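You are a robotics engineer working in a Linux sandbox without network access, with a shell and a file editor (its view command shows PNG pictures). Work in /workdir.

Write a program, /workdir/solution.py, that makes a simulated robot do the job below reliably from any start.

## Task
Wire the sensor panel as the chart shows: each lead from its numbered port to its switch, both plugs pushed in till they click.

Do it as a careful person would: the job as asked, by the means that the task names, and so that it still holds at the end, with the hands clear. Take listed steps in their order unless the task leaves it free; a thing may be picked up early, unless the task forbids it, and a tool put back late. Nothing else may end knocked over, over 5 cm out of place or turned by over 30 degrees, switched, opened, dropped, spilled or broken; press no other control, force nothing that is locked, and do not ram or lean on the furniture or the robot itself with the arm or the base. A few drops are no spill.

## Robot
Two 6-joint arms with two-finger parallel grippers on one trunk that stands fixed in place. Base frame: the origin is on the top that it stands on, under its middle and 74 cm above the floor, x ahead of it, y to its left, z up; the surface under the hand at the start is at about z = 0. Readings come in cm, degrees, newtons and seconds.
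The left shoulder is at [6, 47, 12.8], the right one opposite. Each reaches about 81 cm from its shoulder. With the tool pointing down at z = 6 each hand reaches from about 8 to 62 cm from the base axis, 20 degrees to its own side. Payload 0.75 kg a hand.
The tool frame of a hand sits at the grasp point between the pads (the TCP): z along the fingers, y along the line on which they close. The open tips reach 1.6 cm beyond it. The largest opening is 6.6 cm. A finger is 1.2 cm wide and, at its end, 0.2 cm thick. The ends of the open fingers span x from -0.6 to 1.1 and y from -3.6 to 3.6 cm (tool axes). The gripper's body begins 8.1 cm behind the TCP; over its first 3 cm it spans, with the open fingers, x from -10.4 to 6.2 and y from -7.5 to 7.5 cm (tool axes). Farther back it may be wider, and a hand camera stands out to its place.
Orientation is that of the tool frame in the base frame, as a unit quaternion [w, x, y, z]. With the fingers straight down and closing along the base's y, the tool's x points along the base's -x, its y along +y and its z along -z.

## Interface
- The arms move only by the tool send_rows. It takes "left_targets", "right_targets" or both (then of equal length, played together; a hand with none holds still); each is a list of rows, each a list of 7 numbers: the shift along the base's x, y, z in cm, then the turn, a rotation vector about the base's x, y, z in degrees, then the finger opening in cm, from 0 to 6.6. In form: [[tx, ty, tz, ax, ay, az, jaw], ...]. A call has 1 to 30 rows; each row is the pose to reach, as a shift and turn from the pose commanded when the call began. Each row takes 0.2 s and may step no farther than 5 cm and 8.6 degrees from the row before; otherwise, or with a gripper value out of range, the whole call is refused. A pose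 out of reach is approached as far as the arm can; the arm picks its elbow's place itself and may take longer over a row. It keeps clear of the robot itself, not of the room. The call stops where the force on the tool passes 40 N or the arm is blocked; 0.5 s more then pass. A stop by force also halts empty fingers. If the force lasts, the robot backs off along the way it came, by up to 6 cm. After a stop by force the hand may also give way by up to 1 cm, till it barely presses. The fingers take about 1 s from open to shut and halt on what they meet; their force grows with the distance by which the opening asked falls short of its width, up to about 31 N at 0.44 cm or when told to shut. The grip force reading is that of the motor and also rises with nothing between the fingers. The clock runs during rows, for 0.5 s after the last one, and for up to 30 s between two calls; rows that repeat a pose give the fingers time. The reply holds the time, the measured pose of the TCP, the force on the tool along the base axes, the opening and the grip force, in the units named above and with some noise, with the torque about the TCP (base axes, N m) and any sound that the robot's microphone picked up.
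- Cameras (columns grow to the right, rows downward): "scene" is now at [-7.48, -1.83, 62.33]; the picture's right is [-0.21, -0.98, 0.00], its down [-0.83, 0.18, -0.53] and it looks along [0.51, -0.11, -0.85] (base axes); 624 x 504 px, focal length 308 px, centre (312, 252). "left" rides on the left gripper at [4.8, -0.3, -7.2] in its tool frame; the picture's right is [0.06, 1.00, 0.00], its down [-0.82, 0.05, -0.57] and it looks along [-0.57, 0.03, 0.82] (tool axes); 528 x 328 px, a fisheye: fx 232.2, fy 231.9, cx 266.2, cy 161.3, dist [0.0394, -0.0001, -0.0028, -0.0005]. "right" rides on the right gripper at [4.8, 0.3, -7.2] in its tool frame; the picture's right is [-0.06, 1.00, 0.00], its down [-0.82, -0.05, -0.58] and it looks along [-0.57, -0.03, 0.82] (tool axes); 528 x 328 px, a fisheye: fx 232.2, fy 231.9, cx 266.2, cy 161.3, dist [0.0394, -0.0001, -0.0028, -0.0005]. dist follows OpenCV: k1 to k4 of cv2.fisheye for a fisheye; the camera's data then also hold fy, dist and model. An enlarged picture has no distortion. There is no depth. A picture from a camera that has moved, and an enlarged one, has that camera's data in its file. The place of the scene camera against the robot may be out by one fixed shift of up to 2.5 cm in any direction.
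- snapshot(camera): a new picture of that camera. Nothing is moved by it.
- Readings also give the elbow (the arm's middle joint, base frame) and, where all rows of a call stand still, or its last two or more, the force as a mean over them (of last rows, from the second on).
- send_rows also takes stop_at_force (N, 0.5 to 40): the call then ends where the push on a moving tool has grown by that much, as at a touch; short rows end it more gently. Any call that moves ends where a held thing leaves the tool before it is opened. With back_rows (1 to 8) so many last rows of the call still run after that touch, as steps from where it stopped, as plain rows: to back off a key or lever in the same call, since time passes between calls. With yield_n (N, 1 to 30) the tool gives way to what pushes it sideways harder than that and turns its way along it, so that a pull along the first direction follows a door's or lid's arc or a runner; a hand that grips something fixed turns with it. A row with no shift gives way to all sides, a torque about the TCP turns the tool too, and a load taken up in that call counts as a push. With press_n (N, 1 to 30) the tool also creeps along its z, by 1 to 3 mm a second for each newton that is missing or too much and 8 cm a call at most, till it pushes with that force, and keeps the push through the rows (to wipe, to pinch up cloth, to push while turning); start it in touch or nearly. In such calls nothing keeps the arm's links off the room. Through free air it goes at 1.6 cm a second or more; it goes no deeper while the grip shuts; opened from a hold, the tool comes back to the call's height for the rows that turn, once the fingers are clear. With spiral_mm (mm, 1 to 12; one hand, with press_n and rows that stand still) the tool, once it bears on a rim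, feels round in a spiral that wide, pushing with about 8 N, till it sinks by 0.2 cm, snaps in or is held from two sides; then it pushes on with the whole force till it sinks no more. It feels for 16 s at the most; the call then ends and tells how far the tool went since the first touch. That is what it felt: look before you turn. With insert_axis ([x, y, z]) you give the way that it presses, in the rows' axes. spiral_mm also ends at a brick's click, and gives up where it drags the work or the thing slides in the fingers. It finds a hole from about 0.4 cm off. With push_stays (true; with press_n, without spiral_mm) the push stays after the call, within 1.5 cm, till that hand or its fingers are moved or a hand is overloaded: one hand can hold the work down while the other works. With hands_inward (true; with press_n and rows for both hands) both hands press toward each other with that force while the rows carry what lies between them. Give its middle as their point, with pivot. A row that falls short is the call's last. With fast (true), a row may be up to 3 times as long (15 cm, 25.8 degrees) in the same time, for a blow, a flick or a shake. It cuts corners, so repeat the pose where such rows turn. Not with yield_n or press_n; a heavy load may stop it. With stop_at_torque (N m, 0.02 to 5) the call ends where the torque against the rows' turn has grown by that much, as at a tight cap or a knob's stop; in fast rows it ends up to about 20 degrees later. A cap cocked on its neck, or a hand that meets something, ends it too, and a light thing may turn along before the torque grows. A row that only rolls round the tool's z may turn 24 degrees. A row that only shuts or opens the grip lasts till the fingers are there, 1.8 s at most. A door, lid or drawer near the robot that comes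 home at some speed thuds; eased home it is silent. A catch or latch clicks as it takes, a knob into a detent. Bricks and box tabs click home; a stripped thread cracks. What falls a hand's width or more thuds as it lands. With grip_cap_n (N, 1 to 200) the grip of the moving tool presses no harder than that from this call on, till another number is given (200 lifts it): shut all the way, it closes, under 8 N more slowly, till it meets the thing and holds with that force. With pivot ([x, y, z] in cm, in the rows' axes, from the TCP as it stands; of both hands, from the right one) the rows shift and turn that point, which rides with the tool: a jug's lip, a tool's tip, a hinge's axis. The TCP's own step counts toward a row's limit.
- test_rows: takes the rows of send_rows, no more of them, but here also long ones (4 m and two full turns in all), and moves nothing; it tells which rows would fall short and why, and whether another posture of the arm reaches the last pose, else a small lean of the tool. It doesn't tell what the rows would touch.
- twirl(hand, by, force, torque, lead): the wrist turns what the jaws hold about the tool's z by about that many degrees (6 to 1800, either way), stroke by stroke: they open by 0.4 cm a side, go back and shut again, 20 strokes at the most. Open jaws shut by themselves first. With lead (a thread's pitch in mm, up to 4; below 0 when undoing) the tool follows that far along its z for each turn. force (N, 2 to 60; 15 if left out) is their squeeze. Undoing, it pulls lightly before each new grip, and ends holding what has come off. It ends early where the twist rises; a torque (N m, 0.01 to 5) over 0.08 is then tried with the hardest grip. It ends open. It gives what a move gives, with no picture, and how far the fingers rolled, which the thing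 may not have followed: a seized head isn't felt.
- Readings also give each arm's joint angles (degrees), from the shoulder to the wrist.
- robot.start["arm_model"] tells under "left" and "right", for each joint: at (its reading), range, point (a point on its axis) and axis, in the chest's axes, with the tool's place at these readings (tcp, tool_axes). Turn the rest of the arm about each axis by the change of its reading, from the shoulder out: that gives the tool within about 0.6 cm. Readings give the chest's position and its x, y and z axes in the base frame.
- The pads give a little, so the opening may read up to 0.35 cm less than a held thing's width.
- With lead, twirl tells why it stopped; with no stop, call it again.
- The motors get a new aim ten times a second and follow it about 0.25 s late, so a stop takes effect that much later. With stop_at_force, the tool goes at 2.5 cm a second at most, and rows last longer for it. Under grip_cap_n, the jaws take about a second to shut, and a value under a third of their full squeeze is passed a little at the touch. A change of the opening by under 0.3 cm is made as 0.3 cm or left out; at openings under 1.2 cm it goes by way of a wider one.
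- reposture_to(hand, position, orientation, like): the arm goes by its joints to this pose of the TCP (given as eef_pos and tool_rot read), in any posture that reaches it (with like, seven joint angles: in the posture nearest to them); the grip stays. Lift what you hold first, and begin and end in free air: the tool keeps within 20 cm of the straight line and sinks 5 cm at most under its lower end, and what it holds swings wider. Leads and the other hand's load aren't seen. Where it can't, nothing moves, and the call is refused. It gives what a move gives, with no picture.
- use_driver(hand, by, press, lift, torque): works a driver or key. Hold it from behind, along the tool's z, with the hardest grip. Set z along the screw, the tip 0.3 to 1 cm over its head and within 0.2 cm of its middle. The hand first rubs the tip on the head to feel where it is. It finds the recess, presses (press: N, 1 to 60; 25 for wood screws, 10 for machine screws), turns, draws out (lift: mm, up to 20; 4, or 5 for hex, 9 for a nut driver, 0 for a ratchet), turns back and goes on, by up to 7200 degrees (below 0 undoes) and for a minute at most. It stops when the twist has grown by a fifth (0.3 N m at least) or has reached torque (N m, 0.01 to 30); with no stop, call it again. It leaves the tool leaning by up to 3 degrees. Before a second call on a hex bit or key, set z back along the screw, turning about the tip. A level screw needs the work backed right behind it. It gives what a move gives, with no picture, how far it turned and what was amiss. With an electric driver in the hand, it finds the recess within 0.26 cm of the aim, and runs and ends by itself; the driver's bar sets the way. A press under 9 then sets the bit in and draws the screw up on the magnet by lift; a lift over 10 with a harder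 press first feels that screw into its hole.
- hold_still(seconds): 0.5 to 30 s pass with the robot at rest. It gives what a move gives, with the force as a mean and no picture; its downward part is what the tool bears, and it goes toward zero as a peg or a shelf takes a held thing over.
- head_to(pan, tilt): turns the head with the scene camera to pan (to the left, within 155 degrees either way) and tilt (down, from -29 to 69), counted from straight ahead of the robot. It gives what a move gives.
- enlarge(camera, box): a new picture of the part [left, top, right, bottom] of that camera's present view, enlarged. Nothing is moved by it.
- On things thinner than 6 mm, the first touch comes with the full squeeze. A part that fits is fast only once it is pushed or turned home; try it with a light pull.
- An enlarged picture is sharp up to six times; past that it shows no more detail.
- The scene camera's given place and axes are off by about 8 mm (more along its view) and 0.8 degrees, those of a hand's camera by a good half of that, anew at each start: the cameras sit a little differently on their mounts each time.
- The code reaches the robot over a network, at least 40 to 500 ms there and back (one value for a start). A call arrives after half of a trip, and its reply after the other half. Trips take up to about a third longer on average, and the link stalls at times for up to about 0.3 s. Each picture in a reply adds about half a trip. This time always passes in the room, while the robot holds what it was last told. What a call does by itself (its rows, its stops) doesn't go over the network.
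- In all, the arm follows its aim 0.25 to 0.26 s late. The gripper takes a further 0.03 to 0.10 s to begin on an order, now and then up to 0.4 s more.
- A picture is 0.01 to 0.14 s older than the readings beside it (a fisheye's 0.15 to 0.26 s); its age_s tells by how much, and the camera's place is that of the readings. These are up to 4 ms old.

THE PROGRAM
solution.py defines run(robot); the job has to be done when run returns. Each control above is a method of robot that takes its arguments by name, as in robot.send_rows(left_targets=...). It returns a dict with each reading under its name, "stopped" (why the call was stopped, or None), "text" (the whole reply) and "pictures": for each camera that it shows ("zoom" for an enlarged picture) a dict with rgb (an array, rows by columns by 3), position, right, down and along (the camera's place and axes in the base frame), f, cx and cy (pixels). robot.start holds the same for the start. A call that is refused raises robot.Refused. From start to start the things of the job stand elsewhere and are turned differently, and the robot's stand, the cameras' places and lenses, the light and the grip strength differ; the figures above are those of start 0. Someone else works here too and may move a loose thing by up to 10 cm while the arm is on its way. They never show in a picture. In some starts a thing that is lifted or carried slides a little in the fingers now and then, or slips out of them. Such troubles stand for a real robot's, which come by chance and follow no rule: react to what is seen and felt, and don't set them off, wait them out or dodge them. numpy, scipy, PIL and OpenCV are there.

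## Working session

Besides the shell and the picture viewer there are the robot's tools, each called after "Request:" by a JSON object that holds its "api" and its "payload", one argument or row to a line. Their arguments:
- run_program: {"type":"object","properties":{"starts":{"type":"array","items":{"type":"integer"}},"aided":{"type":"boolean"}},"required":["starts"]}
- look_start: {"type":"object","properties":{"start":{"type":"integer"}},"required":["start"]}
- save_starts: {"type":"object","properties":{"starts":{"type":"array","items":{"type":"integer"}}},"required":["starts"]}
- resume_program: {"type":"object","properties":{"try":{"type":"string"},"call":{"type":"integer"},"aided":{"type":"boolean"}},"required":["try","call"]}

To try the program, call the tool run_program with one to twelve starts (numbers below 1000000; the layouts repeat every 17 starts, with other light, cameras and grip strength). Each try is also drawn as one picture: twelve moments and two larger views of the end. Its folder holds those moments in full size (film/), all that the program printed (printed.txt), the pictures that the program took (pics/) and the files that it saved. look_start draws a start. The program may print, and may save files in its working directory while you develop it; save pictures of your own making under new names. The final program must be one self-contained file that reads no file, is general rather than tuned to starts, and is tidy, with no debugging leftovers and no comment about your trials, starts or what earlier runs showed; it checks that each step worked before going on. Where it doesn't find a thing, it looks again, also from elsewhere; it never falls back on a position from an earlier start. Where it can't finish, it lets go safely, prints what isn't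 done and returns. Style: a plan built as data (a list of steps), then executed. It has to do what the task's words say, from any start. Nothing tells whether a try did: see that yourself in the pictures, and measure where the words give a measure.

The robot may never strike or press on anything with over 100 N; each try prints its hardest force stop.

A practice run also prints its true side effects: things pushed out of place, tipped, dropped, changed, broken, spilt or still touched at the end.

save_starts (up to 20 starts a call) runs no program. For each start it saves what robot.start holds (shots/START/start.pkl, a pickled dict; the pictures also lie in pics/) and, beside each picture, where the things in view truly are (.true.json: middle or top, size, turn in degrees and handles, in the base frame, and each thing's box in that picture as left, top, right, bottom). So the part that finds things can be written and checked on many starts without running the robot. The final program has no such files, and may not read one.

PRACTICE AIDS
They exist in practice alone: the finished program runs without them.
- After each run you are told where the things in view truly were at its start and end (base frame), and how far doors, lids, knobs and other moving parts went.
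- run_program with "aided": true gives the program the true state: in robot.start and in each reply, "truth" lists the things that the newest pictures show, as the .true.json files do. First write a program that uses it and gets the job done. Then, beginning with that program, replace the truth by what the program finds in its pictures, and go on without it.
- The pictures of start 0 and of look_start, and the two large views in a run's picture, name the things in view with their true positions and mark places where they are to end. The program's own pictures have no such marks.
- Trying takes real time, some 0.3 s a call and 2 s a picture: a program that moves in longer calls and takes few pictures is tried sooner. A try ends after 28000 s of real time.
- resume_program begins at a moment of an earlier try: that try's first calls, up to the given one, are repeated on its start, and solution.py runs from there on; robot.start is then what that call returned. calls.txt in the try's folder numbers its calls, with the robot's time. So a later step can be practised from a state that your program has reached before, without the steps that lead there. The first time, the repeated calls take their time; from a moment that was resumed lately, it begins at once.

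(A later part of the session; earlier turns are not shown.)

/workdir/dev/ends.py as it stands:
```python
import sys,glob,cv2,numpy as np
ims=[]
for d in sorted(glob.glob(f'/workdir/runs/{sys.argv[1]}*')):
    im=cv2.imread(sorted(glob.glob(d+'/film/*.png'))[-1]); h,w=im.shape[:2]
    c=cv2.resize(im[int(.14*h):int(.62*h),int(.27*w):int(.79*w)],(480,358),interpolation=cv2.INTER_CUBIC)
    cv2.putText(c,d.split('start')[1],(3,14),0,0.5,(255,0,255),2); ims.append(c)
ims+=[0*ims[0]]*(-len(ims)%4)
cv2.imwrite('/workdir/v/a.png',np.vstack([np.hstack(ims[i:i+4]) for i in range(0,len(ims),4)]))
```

```bash
cd /workdir && cmp solution.py final_v1.py && echo same && wc -l solution.py src/*.py && cat src/f_job.py
```

```text
same
  1735 solution.py
    91 src/a_geom.py
     3 src/all.py
   130 src/b_arm.py
   477 src/c_vision.py
   164 src/d_hand.py
     9 src/dev.py
   211 src/e_grasp.py
   685 src/f_job.py
    22 src/hooks.py
  3527 total
# ---------------------------------------------------------------- the job

class Job:
    """What is known of the bench, and the actions that the plan is made of."""

    def __init__(self, robot):
        self.robot = robot
        self.hands = [Hand(robot, side) for side in SHOULDERS]
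        self.scene = self.panel = None
        self.gaze = self.first_gaze = None
        self.scene_shift, self.scene_gains = np.zeros(3), View(robot.start["pictures"]["scene"]).gains()
        self.wiring, self.loose, self.cords, self.first_outs = {}, {}, {}, {}
        self.tugs, self.tried, self.laid, self.unseated = Counter(), [], [], set()

    # ------------------------------------------------------------ moving about

    def way(self, hand, p, R):
        return route(hand.side, hand.joints, inverse(hand.side, p, R), self.panel)

    def travel(self, hand, p, R, jaw=None):
        hand.follow(self.way(hand, p, R), jaw)

    def can_reach(self, grasp):
        """Whether the arm gets over a plug and down to it without meeting the robot's body."""
        hand, (p, R) = grasp.hand, grasp.pose(grasp.plug)
        down = [inverse(hand.side, place, R)
                for place in (lifted(self.panel, p, p[2] + 6.3), approach(self.panel, p, R, 2.8), p)]
        try:
            return hand.can_follow(self.way(hand, lifted(self.panel, p, TRAVEL_HEIGHT), R) + down)
        except (Trouble, self.robot.Refused):
            return False

    def rise(self, hand):
        if hand.p[2] < TRAVEL_HEIGHT - 2:
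            hand.glide(lifted(self.panel, hand.p, TRAVEL_HEIGHT), hand.R, 2)

    def climb(self, hand):
        """Go as high as the arm easily can, so that other leads slip off before the hand goes sideways."""
        self.rise(hand)
        for height in (26, 19):
            up = np.array([min(hand.p[0], 24), hand.p[1], height])
            q = inverse(hand.side, up, hand.R)
            if hand.p[2] < height - 2 and leeway(q) > 0 and hand.can_follow([q]):
                hand.glide(up, hand.R, 2)

    def sidestep(self, hand):
        """Get a hand away from a part of the robot's body that keeps it from rising."""
        def free(*places):
            return hand.can_follow([inverse(hand.side, p, hand.R) for p in places])

        if not free(hand.p + 3 * UP):
            for p in sorted(hand.p + 4 * level(np.arange(0, 360, 45)) + UP, key=length, reverse=True):
                if self.panel.clearance(gripper_points(p, hand.R, hand.jaw)) > 0.5 and free(p, p + 3 * UP):
                    return hand.glide(p, hand.R)

    def park(self):
        """Both hands open and out at the sides, where they hide nothing."""
        for hand in sorted(self.hands, key=lambda hand: hand.p[2]):
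            home = np.array([24 if self.panel else 30, np.sign(SHOULDERS[hand.side][1]) * 49, 27])
            if hand.flipped:
                self.rise(hand)
                hand.unflip(home, tool(0, 0))
            if length(hand.p - home) > 4 or hand.width < WIDE - 0.5:
                self.rise(hand)
                self.travel(hand, home, tool(0, 0), WIDE)

    def set_down(self, hand):
        """Lower what is in the hand to the top, clear of the panel, and draw the fingers out along their own line."""
        hand.relax()
        if hand.p[2] > 3:
            spot = hand.p - np.clip(13 - self.panel.gap(hand.p), 0, None) * self.panel.normal
            if hand.p[2] > TRAVEL_HEIGHT + 3:
                self.travel(hand, np.r_[spot[:2], TRAVEL_HEIGHT], tool(heading_of(spot - SHOULDERS[hand.side]), LEAN / 2))
            else:
                hand.glide(spot, hand.R)
            hand.glide(np.r_[hand.p[:2], 2.6], hand.R)
            hand.set_jaw(2.6)
            hand.glide(hand.p - 7 * hand.R[:, 2], hand.R)

    def let_go(self, attempt):
        """After trouble: set down what is in the hand, or at last just open it, and get clear."""
        for hand in self.hands if self.panel else ():
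            if attempt:
                self.sidestep(hand)
            if hand.jaw < 1 and hand.width > 0.25 and attempt < 2:
                self.set_down(hand)
            if hand.jaw < 1:
                hand.set_jaw(2.6)
            if attempt < 2:
                self.climb(hand)
        self.park()

    # ------------------------------------------------------------ looking

    def zoom(self, low, high):
        """An enlarged picture from the head of a box in the room."""
        uv = self.scene.pixel(box_corners(low, high) - self.scene_shift)
        box = np.clip([uv.min(0), uv.max(0)], 0, self.scene.size).ravel()
        reply = self.robot.enlarge(camera="scene", box=[int(b) for b in box])
        return View(reply["pictures"]["zoom"], self.scene_shift, self.scene_gains)

    def turn_head(self, gaze):
        """Look at the bench in one of a few ways."""
        if gaze != self.gaze:
            pan, tilt = [(0, 56), (0, 49), (12, 58), (-12, 58), (0, 63)][gaze % 5]
            self.robot.head_to(pan=pan, tilt=tilt)
            self.scene = View(self.robot.snapshot(camera="scene")["pictures"]["scene"], gains=self.scene_gains)
            self.gaze = gaze

    def calibrate(self, attempt):
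        """Find where each hand's camera really sits, by the open fingers in its picture with the bare top behind them."""
        for hand in self.hands:
            shifts, side = [], np.sign(SHOULDERS[hand.side][1])
            for x, y, heading in ((20, 24, 0), (22, 30, -35), (22, 35, 0)):
                self.travel(hand, np.array([x, side * y, TRAVEL_HEIGHT + attempt]),
                            tool(side * (heading - 5 * attempt), 0), WIDE)
                shift, score = hand.find_fingers()
                if score > 0.45 - 0.03 * attempt:
                    shifts.append(shift)
            agreeing = [shift for shift in shifts if sum(length(shift - other) < 0.25 for other in shifts) > 1]
            if not agreeing:
                raise Trouble(f"the {hand.side} fingers can't be made out")
            hand.camera_shift = np.median(agreeing, 0)
            self.park()
        return True

    def read_panel(self, attempt):
        """Find the sockets, and read from the chart which two belong to each lead."""
        self.first_gaze = attempt
        self.turn_head(attempt)
        yellow = cv2.morphologyEx(self.scene.mask("yellow").astype(np.uint8), cv2.MORPH_OPEN, np.ones((3, 3)))
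        count, _, sizes, centres = cv2.connectedComponentsWithStats(yellow)
        if count < 2:
            raise Trouble("the panel's hub isn't in view")
        hub = self.scene.hit(centres[1 + np.argmax(sizes[1:, cv2.CC_STAT_AREA])], 7 * UP)
        found, normal = find_sockets([self.zoom(hub + [-8, a, -4], hub + [6, b, 5]) for a, b in ((-4, 30), (-36, 2))], hub)
        labels = [socket_label(view, centre, normal) for centre, view in found]
        rows = read_chart(self.zoom(hub + [10, -30, -7], hub + [22, 30, 29]), hub + [18, 0, 12])
        if len(rows) != sum(not port for port, _ in labels) and attempt < 5:
            raise Trouble("the chart's rows and the panel's switches differ in number")
        colours, ports, switches = zip(*rows)
        ports = match_labels(ports, {k: form for k, (port, form) in enumerate(labels) if port})
        switches = match_labels(switches, {k: form for k, (port, form) in enumerate(labels) if not port})
        self.wiring = {colour: (switch, port) for colour, port, switch in zip(colours, ports, switches)}
        self.panel = Panel(np.array([centre for centre, _ in found]), normal, labels)
        note("wiring", self.wiring, self.panel.sockets[0], heading_of(normal))
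        return True

    def measure_panel(self, attempt):
        """Correct the head camera's place by what the hands' cameras see of the panel."""
        sockets, normal, shifts = self.panel.sockets, self.panel.normal, {}
        ports = sockets[[port for port, _ in self.panel.labels]]
        for hand in self.hands:
            between = sorted((ports[1:] + ports[:-1]) / 2, key=lambda p: abs(p[1] - 0.12 * SHOULDERS[hand.side][1]))
            middle, R = between[attempt % len(between)], tool(heading_of(normal), LEAN)
            self.travel(hand, lifted(self.panel, middle - 12 * normal, TRAVEL_HEIGHT + 2), R)
            hand.glide(hand.p - 4 * UP, R)
            view = hand.look(middle + box_corners([0, -11, -2], [0, 11, 2]))
            offsets = [centre - sockets[k]
                       for centre, _, k in sockets_in(view, middle, normal, self.panel.labels) if k is not None]
            if offsets and length(np.median(offsets, 0)) < 7:
                shifts[hand] = np.median(offsets, 0)
            self.park()
        if len(shifts) < (2 if attempt < 4 else 1):
            raise Trouble("the hands don't see the hub's ports")
        shift = np.mean(list(shifts.values()), 0) * [1, 1, 0]
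        note("scene shift", shift, list(shifts.values()))
        self.scene_shift, self.panel.sockets = self.scene_shift + shift, sockets + shift
        for hand, own in shifts.items():
            hand.panel_shift = own - shift
        return True

    def survey(self, attempt=0):
        """Find all loose plugs and where the leads lie, and see that the plugged ones are still in."""
        self.park()
        self.turn_head(self.first_gaze + attempt)
        panel = self.panel
        front = panel.sockets[:, 0].max()
        views = [self.zoom([-7, a, 0], [front + 4, b, 6]) for a, b in ((-5, 54), (-54, 5))]
        self.check_seating(measure=not attempt)
        seated = np.reshape([panel.seated(socket).at(GRIP) for socket in panel.plugged], (-1, 3))
        for colour in self.wiring:
            found, points = [], []
            for view in views:
                taken = view.hit(view.pixel(seated), RADIUS * UP)

                def on_top(p):
                    off_mast = np.hypot(np.maximum(p[:, 0], 0), p[:, 1]) > 4.8
                    return off_mast & (panel.gap(p) > -9) & ~panel.hides(view.position, p)

                found += lying_plugs(view, colour, lambda p: on_top(p) & (cdist(p, taken).min(1, initial=9) > 1.7))
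                points.append(cord_points(view, colour, on_top))
            self.cords[colour] = np.unique(np.vstack(points), axis=0)
            ends = []
            for plug in sorted(found, key=lambda plug: -plug.score):
                if plug.score > 0.7 and all(length(plug.at(GRIP) - end.at(GRIP)) > 2 for end in ends):
                    ends.append(plug)
            self.loose[colour] = ends[:sum(k not in panel.plugged for k in self.wiring[colour])]
        note("survey", {c[0]: [(*np.round(p.at(GRIP)[:2]).astype(int).tolist(), round(heading_of(p.axis)), round(p.score, 2)) for p in e] for c, e in self.loose.items() if e})
        return True

    def check_seating(self, measure):
        """Look closely whether a plug has come out, or stands out farther than the others or than it did at first."""
        panel, view, outs = self.panel, None, {}
        for socket, colour in sorted(panel.plugged.items()):
            home = panel.seated(socket)
            if view is None or not view.inside(view.pixel(home.at(np.array([-4, 1.5]))), 30).all():
                view = self.zoom(home.origin - [6, 17, 1], home.origin + [4, 2.5, 1])
            if vacant(view, colour, home):
                print(f"The {panel.plugged.pop(socket)} plug has come out of its socket.")
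                self.unseated.discard(socket)
            elif measure:
                seen = fit_plug(view, colour, home)
                out = (home.origin - view.hit(view.pixel(seen.origin), home.origin)) @ home.axis
                outs[socket] = out if seen.score > 0.4 else TIP
        if measure:
            changes = {socket: out - self.first_outs.setdefault(socket, out) for socket, out in outs.items()}
            usual, drift = np.median([0, *outs.values()]), np.median([0, *changes.values()])
            self.unseated = {socket for socket, out in outs.items()
                             if out - usual > (0.08 if changes[socket] - drift > 0.12 else 0.2)}
            note("  seat", " ".join(f"{k}:{outs[k]:.2f}({changes[k]:.2f})" for k in outs), self.unseated)

    def ends(self, colour, socket):
        """The end of a lead that goes into this socket, and its other end; a hidden one has no score."""
        panel, cord = self.panel, self.cords[colour]
        other = sum(self.wiring[colour]) - socket
        ends = list(self.loose[colour])
        if other in panel.plugged:
            ends.append(panel.seated(other))
        if not ends or not len(cord):
            raise Trouble(f"no {colour} plug is in view")
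        if len(ends) == 1:
            arc = np.nan_to_num(trace(cord, ends[0].at(GRIP)), posinf=0)
            last, before = (cord[np.argsort(np.abs(arc - arc.max() + k))[:8]].mean(0) for k in (0, 3))
            ends.insert(0, lying(last, heading_of(last - before)))
        if other not in panel.plugged:
            ends.sort(key=lambda end: end.origin[1] * (socket - other))
        return ends

    def other_leads(self, colour, fixed=False):
        """Points of the other leads, or only of those that are plugged in."""
        others = set(self.panel.plugged.values() if fixed else self.cords) - {colour}
        return np.vstack([np.zeros((0, 2))] + [self.cords[other] for other in others])

    def failures(self, grasp):
        """What speaks against a grasp because the same hand has just tried about there in vain."""
        return 6 * sum(hand is grasp.hand and length(place - grasp.plug.at(GRIP)) < 3 for hand, place in self.tried)

    def look_at_held(self, hand, colour, held, also=()):
        """The held plug's pose in the hand, and the view that shows it."""
        if hand.width < 1:
            raise Trouble(f"the {colour} plug has slipped out")
        guess = hand.in_room(held)
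        view = hand.look([guess.at(-3.6), guess.at(TIP + 0.3), *also])
        held = hand.in_hand(fit_plug(view, colour, guess, held=True))
        note("   held", held.origin, held.axis, round(held.score, 2), "w", hand.width)
        return held, view

    # ------------------------------------------------------------ handling

    def hover(self, grasp):
        """Bring the open hand over a plug; gives the view from there."""
        hand, plug = grasp.hand, grasp.plug
        p, R = grasp.pose(plug)
        self.tried.append((hand, plug.at(GRIP)))
        self.travel(hand, lifted(self.panel, p, max(TRAVEL_HEIGHT, p[2] + 7)), R, WIDE)
        hand.glide(lifted(self.panel, p, p[2] + 6.3), R)
        hand.learn_sag()
        return hand.look(plug.at(GRIP) + box_corners([-4.5, -4.5, 0], [4.5, 4.5, 0]))

    def pick(self, colour, grasp, wary=False):
        """Lift a plug from the top or out of a socket; gives its pose in the hand. If wary, a crossed one is left."""
< truncated lines 286-420 >
...of(end - middle))
                turned = about(2, wrap(heading_of(end - middle) - heading_of(end - start))) @ R
                cost = ((drawn - 11) / 6) ** 2 + crowding(litter, comes) + 0.3 * max(10 - panel.gap(comes.origin), 0)
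                bent = max(length(end - far_end) - length(comes.origin - far_end), 0)
                if bent < 4 or far_end[0] > 12:  # A bent lead springs straight, and could push its far end off the bench.
                    cost += bent / 4 + 1.5 * in_the_way(litter, start, middle)
                    ways.append((cost, p + middle - start + UP, turned, comes))
        return cheapest(ways, work_out)

    def plan_tug(self, colour, ends):
        """The grasp of a cord and the pose to draw it to that best free one of its ends, rather the first; or None."""
        def work_out(grasp, *details):
            cost, pose = self.tug_goal(colour, *details, grasp) if self.can_reach(grasp) else (np.inf, None)
            return cost, (grasp, pose)

        cord, litter, ways = self.cords[colour], self.other_leads(colour), []
        for extra, (stuck, other) in ((0, ends), (2, ends[::-1])):
            arc, back = trace(cord, stuck.at(GRIP)), trace(cord, other.at(GRIP))
            for place in range(5, 31, 2) if stuck.origin[2] < 3 else ():
                piece = cord_at(cord, arc, place)
                rest = (back[np.abs(arc - place) < 0.8] + 2).min(initial=LEAD_SPAN - place)
                slack = np.inf if other.origin[2] < 3 else rest
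                for heading, hand in product((0, 180), self.hands) if piece and slack > HANGING else ():
                    turned = lying(piece.at(GRIP), heading_of(piece.axis) + heading)
                    for grasp in islice(grasps(self.panel, hand, turned, radius=CORD), 1):
                        cost = extra + abs(place - 7) / 4 + cramp(hand.side, *grasp.pose(turned)) / 2
                        cost += crowding(litter, turned) + grasp.cost + self.failures(grasp)
                        ways.append((cost, grasp, stuck, other.at(GRIP), place, slack))
        return cheapest(sorted(ways, key=lambda way: way[0])[:20], work_out)[1]

    def tug(self, colour, grasp, pose):
        """Take a piece of cord and draw it along the top to a pose."""
        hand, piece, panel = grasp.hand, grasp.plug, self.panel
        note("tug", colour, piece.at(GRIP), round(heading_of(piece.axis)), hand.side, grasp.skew, grasp.lean, grasp.roll, "gap", round(panel.gap(piece.at(GRIP)), 1), "to", pose[0])
        goal, turned = pose
        piece = find_cord(self.hover(grasp), colour, piece, 4.5)
        shift = piece.origin - grasp.plug.origin
        p, R = grasp.pose(piece)
        hand.prepare(p, R, -UP)
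        hand.place(approach(panel, p - shift, R, 2.8) + shift, R, max(grasp.opening(), 4.0), share=1)
        view = hand.look(piece.at(GRIP) + box_corners([-3, -3, 0], [3, 3, 0]))
        piece = find_cord(view, colour, piece, 2)
        p, R = grasp.pose(piece)
        note("   cord", shift, piece.origin - grasp.plug.origin)
        hand.place(approach(panel, p, R, 1.8), R, best_hold(view, colour, piece, grasp)[1])
        hand.touch_down(approach(panel, p, R, 0.8), R)
        hand.set_jaw(0)
        note("   shut", hand.width, hand.p - p)
        if hand.width < 0.2:
            raise Trouble(f"the fingers missed the {colour} cord")
        if panel.gap(hand.p) < 7:
            hand.glide(lifted(panel, hand.p, hand.p[2] + 0.6), R, 1)
        hand.glide(hand.p + 0.4 * (goal - hand.p) + 0.6 * UP, R)
        hand.glide(goal, turned, 1)
        hand.set_jaw(2.4)
        self.climb(hand)

    def find_socket(self, hand, colour, held, socket, roll):
        """Look along the held plug for the socket, told by its label or else by its place."""
        panel, normal = self.panel, self.panel.normal
        centre = panel.sockets[socket] + hand.panel_shift
        spacing = np.sort(np.linalg.norm(panel.sockets - panel.sockets[socket], axis=1))[1]
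        for aside in (0, -1.2, 1.2, -2.2, 2.2):
            p, R = pose_for(held, Plug(centre - (TIP + 4) * normal - 0.9 * UP + aside * panel.left, normal), roll)
            hand.prepare(p, R, normal)
            hand.place(p, R, share=1)
            held, view = self.look_at_held(hand, colour, held, [centre + 4.3 * UP])
            if held.score < 0.45 and not well_held(held):
                raise Trouble(f"the {colour} plug has turned in the fingers")
            for seen, facing, label in sockets_in(view, centre, normal, panel.labels):
                near = np.all(np.abs((seen - centre) @ np.c_[normal, panel.left, UP]) < [3, 0.45 * spacing, 2])
                if label == socket or (label is None and near):
                    return held, seen, facing
                if label is not None:
                    centre = seen + panel.sockets[socket] - panel.sockets[label]
        raise Trouble("the socket isn't where it was expected")

    def line_up(self, hand, colour, held, centre, facing, roll):
        """Bring the pin close before the hole; gives the pose at which it would touch."""
        R, doubts = pose_for(held, Plug(centre, facing), roll)[1], 0
        for step, (gap, drop) in enumerate([(2.2, 0.7), (0.9, 0), (0.4, 0), (0.3, 0), (0.3, 0), (0.3, 0)]):
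            hand.place(centre - gap * facing - drop * UP - R @ held.at(TIP), R)
            seen, view = self.look_at_held(hand, colour, held, [centre + 2 * UP])
            if drop:
                holes = view.hit(view.pixel(find_holes(view, centre)), centre, facing)
                *ring, score = fit_ring(view, min(holes, key=lambda hole: length(hole - centre), default=centre), facing, 2)
            else:
                *ring, score = fit_ring(view, centre, facing, 0.01, (0, 181))
            if min(seen.score, score) < 0.35:
                note("   ring doubt", round(score, 2))
                doubts += 1
                if doubts > 1:
                    raise Trouble("the pin or the socket can't be seen well")
                continue
            held, (centre, facing) = seen, ring
            if drop:
                R = pose_for(held, Plug(centre, facing), roll)[1]
            miss = centre - hand.in_room(held).at(TIP)
            aside = miss - (miss @ facing) * facing
            touch = hand.p + aside + (miss @ facing) * self.panel.normal
            note("   ring", centre, round(heading_of(facing), 1), round(pitch_of(facing), 1), round(score, 2), "miss", round(miss @ facing, 2), aside)
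            if step >= 2 and length(aside) < 0.03 + 0.02 * step:
                break
        return held, centre, touch, R

    def push_home(self, hand, held, touch, R):
        """Push straight in with a growing force; tells whether the plug clicked home."""
        normal, clicks = self.panel.normal, hand.clicks
        hand.glide(touch, R, 0.15)
        offset, steer = hand.sag + hand.way * BAND / 2, np.zeros(6)
        for force in range(2, 25, 2):
            depth = (hand.p - touch) @ normal
            if hand.clicks > clicks or (force > 8 and depth < 0.15):
                break
            line = inverse(hand.side, touch + depth * normal, R)
            steer -= 0.3 * (hand.joints - line)
            load = joint_torques(hand.side, line, held.at(GRIP), force * normal) / STIFFNESS
            aim = inverse(hand.side, touch + (depth + 0.2) * normal, R) + offset + load + steer
            try:
                hand.play([(hand.aim + aim) / 2, aim, aim])
            except Trouble:
                break
            note("   push", force, hand.p - touch, turn_vector(hand.R @ R.T), hand.clicks > clicks)
        hand.relax()
        return hand.clicks > clicks

    def insert(self, hand, colour, held, socket, roll, whole):
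        """Carry a held plug to its socket and push it home; whole tells that its lead is to be lifted out first."""
        panel = self.panel
        note("insert", colour, socket, hand.side, roll)
        centre = panel.sockets[socket] + hand.panel_shift
        p, R = pose_for(held, Plug(centre - (TIP + 5) * panel.normal, panel.normal), roll)
        (self.lift_out if whole else self.travel)(hand, lifted(panel, p, TRAVEL_HEIGHT), R)
        hand.glide(p, R)
        hand.learn_sag()
        held, centre, facing = self.find_socket(hand, colour, held, socket, roll)
        for _ in range(3):
            held, centre, touch, R = self.line_up(hand, colour, held, centre, facing, roll)
            if self.push_home(hand, held, touch, R):
                panel.plugged[socket], self.laid = colour, []
                self.first_outs.pop(socket, None)
                hand.set_jaw(2.1)
                hand.glide(hand.p - 3 * hand.R[:, 2], hand.R, 1)
                self.rise(hand)
                return
            hand.glide(touch - 2 * panel.normal, R, 0.5)
            held = self.look_at_held(hand, colour, held)[0]
        raise Trouble(f"the {colour} plug didn't click in")

    # ------------------------------------------------------------ the step for one plug

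    def entry(self, hand, sockets, held=None):
        """Cost, roll and socket of this hand's best way into one of these sockets, rather into the first."""
        ways = [(*best_entry(self.panel, hand, socket, held), socket) for socket in sockets]
        return min((cost + DETOUR / 2 * rank, roll, socket) for rank, (cost, roll, socket) in enumerate(ways))

    def choose_grasp(self, colour, ends, sockets):
        """The best grasp of one of these ends, or None; a hand that can't go on to a socket counts as a detour."""
        def cost(grasp):
            return grasp.cost + (detours[grasp.hand] if abs(grasp.lean - LEAN) < 10 else DETOUR)

        detours = {hand: min(self.entry(hand, sockets)[0], DETOUR) for hand in self.hands}
        choices = [grasp for hand, end in product(self.hands, ends) for grasp in islice(grasps(self.panel, hand, end), 8)]
        litter, fixed = self.other_leads(colour), self.other_leads(colour, fixed=True)
        for grasp in choices:
            buried = len(sockets) > 1 and in_the_way(fixed, grasp.plug.at(-2), grasp.plug.at(-9))
            grasp.cost += min(crowding(litter, grasp.plug) + 7 * buried, 9) + self.failures(grasp)
        return next(filter(self.can_reach, sorted(choices, key=cost)[:12]), None)

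    def reseat(self, colour, socket, whole):
        """Draw a plug out of its socket and push it in anew; whole tells that its lead is to be lifted out between."""
        panel = self.panel
        del panel.plugged[socket]
        try:
            grasp = self.choose_grasp(colour, [panel.seated(socket)], [socket])
            if not grasp:
                raise Trouble(f"the {colour} plug can't be taken in its socket")
            held = self.pick(colour, grasp)
        except Trouble:
            panel.plugged[socket] = colour
            raise
        self.unseated.discard(socket)
        self.insert(grasp.hand, colour, held, socket, best_entry(panel, grasp.hand, socket, held)[1], whole)

    def plug_in(self, attempt, colour, socket):
        """Bring one end of a lead into its socket, or else to a better place to start from."""
        panel = self.panel
        self.survey(attempt // 3)
        if socket in self.unseated:
            print(f"The {colour} plug isn't home in its socket.")
            self.reseat(colour, socket, whole=False)
        if socket in panel.plugged:
            return True
        plug, other = self.ends(colour, socket)
        sockets = [socket] + [k for k in self.wiring[colour] if k != socket and k not in panel.plugged]
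        behind_mast = len(sockets) == 1 and in_the_way(np.zeros((1, 2)), plug.at(GRIP), other.origin, 6.5)
        grasp = self.choose_grasp(colour, [end for end in (plug, other) if end.score and not behind_mast], sockets)
        if grasp and grasp.plug is other:
            plug, other = other, plug
        if not grasp or grasp.cost > FAIR + 5 * self.tugs[colour]:
            self.tugs[colour] += 1
            tug = self.plan_tug(colour, (plug, other))
            if tug:
                self.tug(colour, *tug)
                return False
        if not grasp:
            if attempt > 3 and len(sockets) == 1:
                self.reseat(colour, sum(self.wiring[colour]) - socket, whole=True)
                return False
            raise Trouble(f"the {colour} lead can't be taken where it lies")
        hand, taker = grasp.hand, min(self.hands, key=lambda hand: self.entry(hand, sockets))
        held = self.pick(colour, grasp, wary=self.tugs[colour] < 2)
        cost, roll, target = self.entry(hand, sockets, held)
        if held.score and hand.width < 1.45 and cost < DETOUR and well_held(held):
            self.insert(hand, colour, held, target, roll, whole=len(sockets) > 1)
        else:
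            self.lay_down(hand, colour, held, plug, other, taker)
        return socket in panel.plugged

    def open_sockets(self):
        return [(colour, socket) for colour, pair in self.wiring.items() for socket in pair
                if socket not in self.panel.plugged or socket in self.unseated]


# ---------------------------------------------------------------- the plan

FIRST_STEPS = [(Job.calibrate,), (Job.read_panel,), (Job.measure_panel,), (Job.survey,)]


def wiring_steps(job):
    """Lead by lead, the one nearest to the panel first: its switch, then its port; at last a check."""
    def distance(item):
        return np.mean([job.panel.gap(end.origin) for end in job.loose[item[0]]] or 0)

    return [(Job.plug_in, *item) for item in sorted(job.open_sockets(), key=distance)] + [(Job.survey,)]


def execute(job, plan, attempts=8):
    """Do each step till it reports that it is done; gives the steps that never did."""
    failed = []
    for step in plan:
        action, *arguments = step
        for attempt in range(attempts):
            note("==", action.__name__, *arguments, attempt)
            try:
                if action(job, attempt, *arguments):
                    break
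            except (Trouble, ValueError, job.robot.Refused) as trouble:
                print(f"{action.__name__}: {trouble}")
                note("!!", trouble)
                recover(job)
        else:
            failed.append(step)
    return failed


def recover(job):
    for attempt in range(4):
        try:
            return job.let_go(attempt)
        except (Trouble, job.robot.Refused) as trouble:
            print(f"let_go: {trouble}")
            note("!!", trouble)


def run(robot):
    job = Job(robot)
    for step in FIRST_STEPS:
        if execute(job, [step]):
            print(f"Nothing is wired: {step[0].__name__} failed.")
            return
    for _ in range(3):
        if job.open_sockets():
            execute(job, wiring_steps(job))
    recover(job)
    for colour, socket in job.open_sockets():
        print(f"Not done: the {colour} lead isn't in socket {socket + 1} from the left.")
    if not job.open_sockets():
        print("All leads are plugged in as the chart shows.")
```

```bash
cd /workdir && python3 dev/ends.py 049 && ls runs 2>/dev/null | tail -5; ls
```

```text
049_start1019
049_start1020
049_start1021
049_start1022
049_start1023
__pycache__
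build.py
chk.py
data
dev
final_v1.py
lg.sh
mk
mont.py
pics
pics.py
runs
shots
sm.sh
solution.py
src
src_v1
src_v2
src_v3
src_v4
src_v5
src_v6
src_v7
src_v8
start0
v
```

View /workdir/v/a.png

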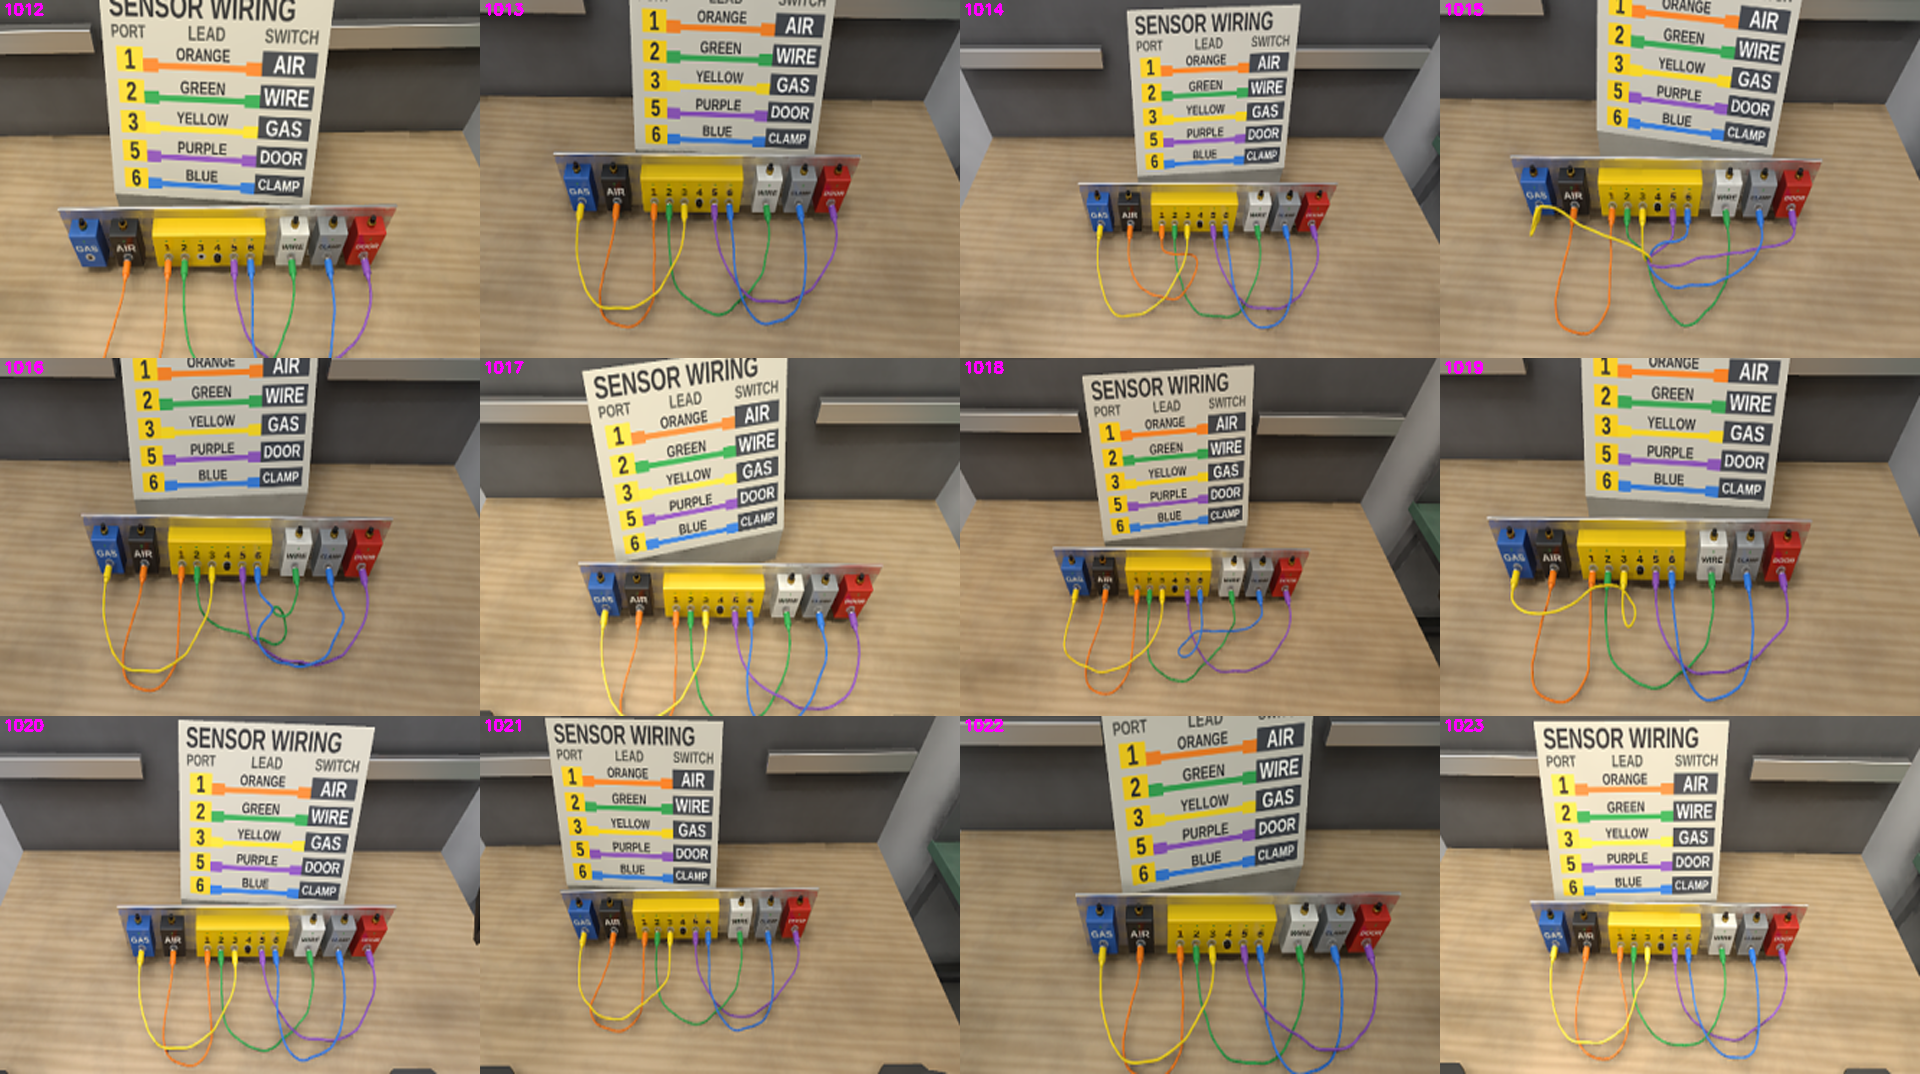

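```bash
cd /workdir && sed -n 284,422p src/f_job.py
```

```text
        note("pick", colour, hand.side, grasp.skew, grasp.lean, grasp.roll, round(grasp.cost, 1), "gap", round(panel.gap(plug.at(GRIP)), 1))
        view = self.hover(grasp)
        found = lying_plugs(view, colour, lambda points: np.linalg.norm(points - plug.at(GRIP), axis=1) < 4.5, plug.origin[2])
        if not found or found[0].score < 0.5:
            raise Trouble(f"the {colour} plug isn't where it was")
        seen = fit_plug(view, colour, found[0])
        shift = (seen.at(GRIP) - plug.at(GRIP)) * [1, 1, 0]
        note("   seen", seen.origin, round(heading_of(seen.axis)), round(pitch_of(seen.axis)), round(found[0].score, 2), round(seen.score, 2), "shift", shift)
        if length(shift) > 4 or level(heading_of(seen.axis)) @ plug.axis < 0.9:
            raise Trouble(f"the {colour} plug has moved")
        check_uncrossed()
        if not possible(grasp):
            alike = (other for other in grasps(panel, hand, seen, shift) if abs(other.skew - grasp.skew) < 35)
            grasp = next(filter(possible, islice(alike, 10)), None)
            if grasp is None:
                raise Trouble(f"the {colour} plug is out of reach")
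            note("   regrasp", grasp.skew, grasp.lean, grasp.roll)
        p, R = grasp.pose(seen)
        hand.prepare(p, R, p - approach(panel, p, R, 1))
        hand.place(approach(panel, p - shift, R, 2.8) + shift, R, max(grasp.opening(), 4.0), share=1)
        view = hand.look([seen.at(s) + side * across(seen.axis)[0] for s in (-4.5, 2.5) for side in (-2, 2)])
        seen = fit_plug(view, colour, seen)
        note("   seen", seen.origin, round(heading_of(seen.axis)), round(pitch_of(seen.axis)), round(seen.score, 2))
        if seen.score < 0.3:
            raise Trouble(f"the {colour} plug isn't where it was")
        check_uncrossed()
        along, opening = best_hold(view, colour, seen, grasp)
        p, R = grasp.pose(seen, along)
        hand.place(approach(panel, p, R, 1.8), R, opening)
        for deeper in (0, 0.6):
            hand.glide(p - deeper * UP, R, 0.5)
            note("   down", hand.p - p, "z", hand.p[2])
            hand.set_jaw(0)
            note("   shut", hand.width, hand.p - p)
            if 1 < hand.width < 1.45:
                break
            empty = hand.width < 0.2
            hand.set_jaw(min(max(opening, hand.width + 1.2), WIDE))
            if deeper or not empty:
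                raise Trouble(f"the fingers didn't close on the {colour} plug alone")
        drawn_out = np.r_[hand.p[:2], max(hand.p[2], p[2] + 0.4)] - 3.5 * level(heading_of(seen.axis))
        tip_caught = covered(view, colour, seen, 0, TIP + 2) > 0.25 > covered(view, colour, seen, -6, -BODY)
        if tip_caught and pose_cost(panel, hand.side, drawn_out, hand.R, 2.0, shift) < np.inf:
            note("   draw out")
            hand.glide(drawn_out, hand.R, 1)
        if panel.gap(hand.p) < 7:
            hand.glide(lifted(panel, hand.p, max(hand.p[2], 2.6)), hand.R, 1)
        self.rise(hand)
        hand.learn_sag()
        held, view = self.look_at_held(hand, colour, usual_hold(grasp, along))
        if held.score < 0.4:
            held = usual_hold(grasp, along)
        if crossed(view, colour, hand.in_room(held), -BODY if held.score else -BODY - CONE):
            raise Trouble(f"another lead came up with the {colour} plug")
        self.tried, self.tugs[colour] = [], 0
        return held

    def lift_out(self, hand, p, R):
        """Lift the whole lead clear of the others, then lay it over them on the way down to a pose."""
        shoulder = SHOULDERS[hand.side]
        self.climb(hand)
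        spot = np.array([max(18, self.panel.sockets[:, 0].mean() - 18), p[1] - 30 * np.sign(shoulder[1]), 0])
        span = spot - shoulder * [1, 1, 0]
        top = shoulder * [1, 1, 0] + np.clip(length(span), 38, 57) * unit(span) + HANG_HEIGHT * UP
        turned = tool(heading_of(span), 86)
        hand.sweep(self.way(hand, top, turned))
        spin = turn_vector(R @ turned.T)
        hand.sweep([inverse(hand.side, top + (p - top) * [np.sin(a), np.sin(a), 1 - np.cos(a)],
                            turn(spin * a * 2 / np.pi) @ turned)
                    for a in np.linspace(0, np.pi / 2, 21)[1:]])

    def lay_down(self, hand, colour, held, near, far_end, taker):
        """Lay the held plug on a free spot near a given pose, where the taker can grasp it squarely."""
        panel, litter = self.panel, self.other_leads(colour)
        spots = []
        for gap, y, heading in product(range(11, 28, 2), range(-39, 40, 3), range(-135, 136, 15)):
            middle = np.array([panel.sockets[:, 0].mean() - gap, y, RADIUS])
            span = (middle - far_end.at(-4)) * [1, 1, 0]
            if length(span) < LEAD_SPAN - 3 and middle[0] > 11:
                bend, twist = wrap(heading - heading_of(span)), wrap(heading - heading_of(near.axis))
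                cost = length(middle - near.at(GRIP)) / 8 + (twist / 90) ** 2 + (bend / 90) ** 2
                spots.append((cost + 3 * sum(length(middle - place) < 7 for place in self.laid), middle, heading))

        def work_out(middle, heading):
            spot = lying(middle, heading)
            pose = pose_for(held, spot)
            cost = pose_cost(panel, hand.side, *pose, 3.0)
            if cost < np.inf:
                cost += crowding(litter, spot) + square_cost(panel, taker, spot)
            if cost < np.inf:
                cost += grasp_cost(panel, taker, Plug(spot.at(SPRING), spot.axis)) / 3
            return cost, pose

        cost, pose = cheapest(spots, work_out)
        if cost == np.inf:
            raise Trouble(f"no place to lay the {colour} plug")
        p, R = pose
        p[2] = max(p[2], 1.6)
        self.laid.append(p)
        note("lay", p, round(heading_of(R @ held.axis)))
        self.travel(hand, lifted(panel, p, TRAVEL_HEIGHT), R)
        hand.glide(p + 2 * UP, R)
        hand.learn_sag()
        hand.glide(p + 0.3 * UP, R, 0.6)
        hand.set_jaw(2.8)
        self.climb(hand)

    def tug_goal(self, colour, stuck, far_end, place, slack, grasp):
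        """Cost and pose of the best place to draw a grasped piece of cord to, so that the stuck end comes to lie free."""
        def work_out(goal, turned, comes):
            cost = pose_cost(panel, hand.side, goal, turned, 3.0)
            if cost == np.inf or abs(inverse(hand.side, goal, turned)[5] - inverse(hand.side, p, R)[5]) > 120:
                return np.inf, None
            return cost + min(grasp_cost(panel, taker, comes) for taker in self.hands), (goal, turned)

        hand, panel, start, end = grasp.hand, self.panel, grasp.plug.at(GRIP), stuck.at(GRIP)
        litter, fixed = self.other_leads(colour), self.other_leads(colour, fixed=True)
        (p, R), ways = grasp.pose(grasp.plug), []
        for x, y in product(range(9, 38, 2), range(-41, 42, 2)):
            middle = np.array([x, y, RADIUS])
            drawn = length(end - middle) - place
            if (4 < drawn < 24 and length(middle - far_end) < slack
                    and panel.gap(middle) > 7 and not in_the_way(fixed, start, middle)):
                comes = lying(end - drawn * unit(end - middle), heading_of(end - middle))
                turned = about(2, wrap(heading_of(end - middle) - heading_of(end - start))) @ R
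                cost = ((drawn - 11) / 6) ** 2 + crowding(litter, comes) + 0.3 * max(10 - panel.gap(comes.origin), 0)
                bent = max(length(end - far_end) - length(comes.origin - far_end), 0)
                if bent < 4 or far_end[0] > 12:  # A bent lead springs straight, and could push its far end off the bench.
                    cost += bent / 4 + 1.5 * in_the_way(litter, start, middle)
                    ways.append((cost, p + middle - start + UP, turned, comes))
        return cheapest(ways, work_out)

    def plan_tug(self, colour, ends):
        """The grasp of a cord and the pose to draw it to that best free one of its ends, rather the first; or None."""
        def work_out(grasp, *details):
            cost, pose = self.tug_goal(colour, *details, grasp) if self.can_reach(grasp) else (np.inf, None)
            return cost, (grasp, pose)

        cord, litter, ways = self.cords[colour], self.other_leads(colour), []
```

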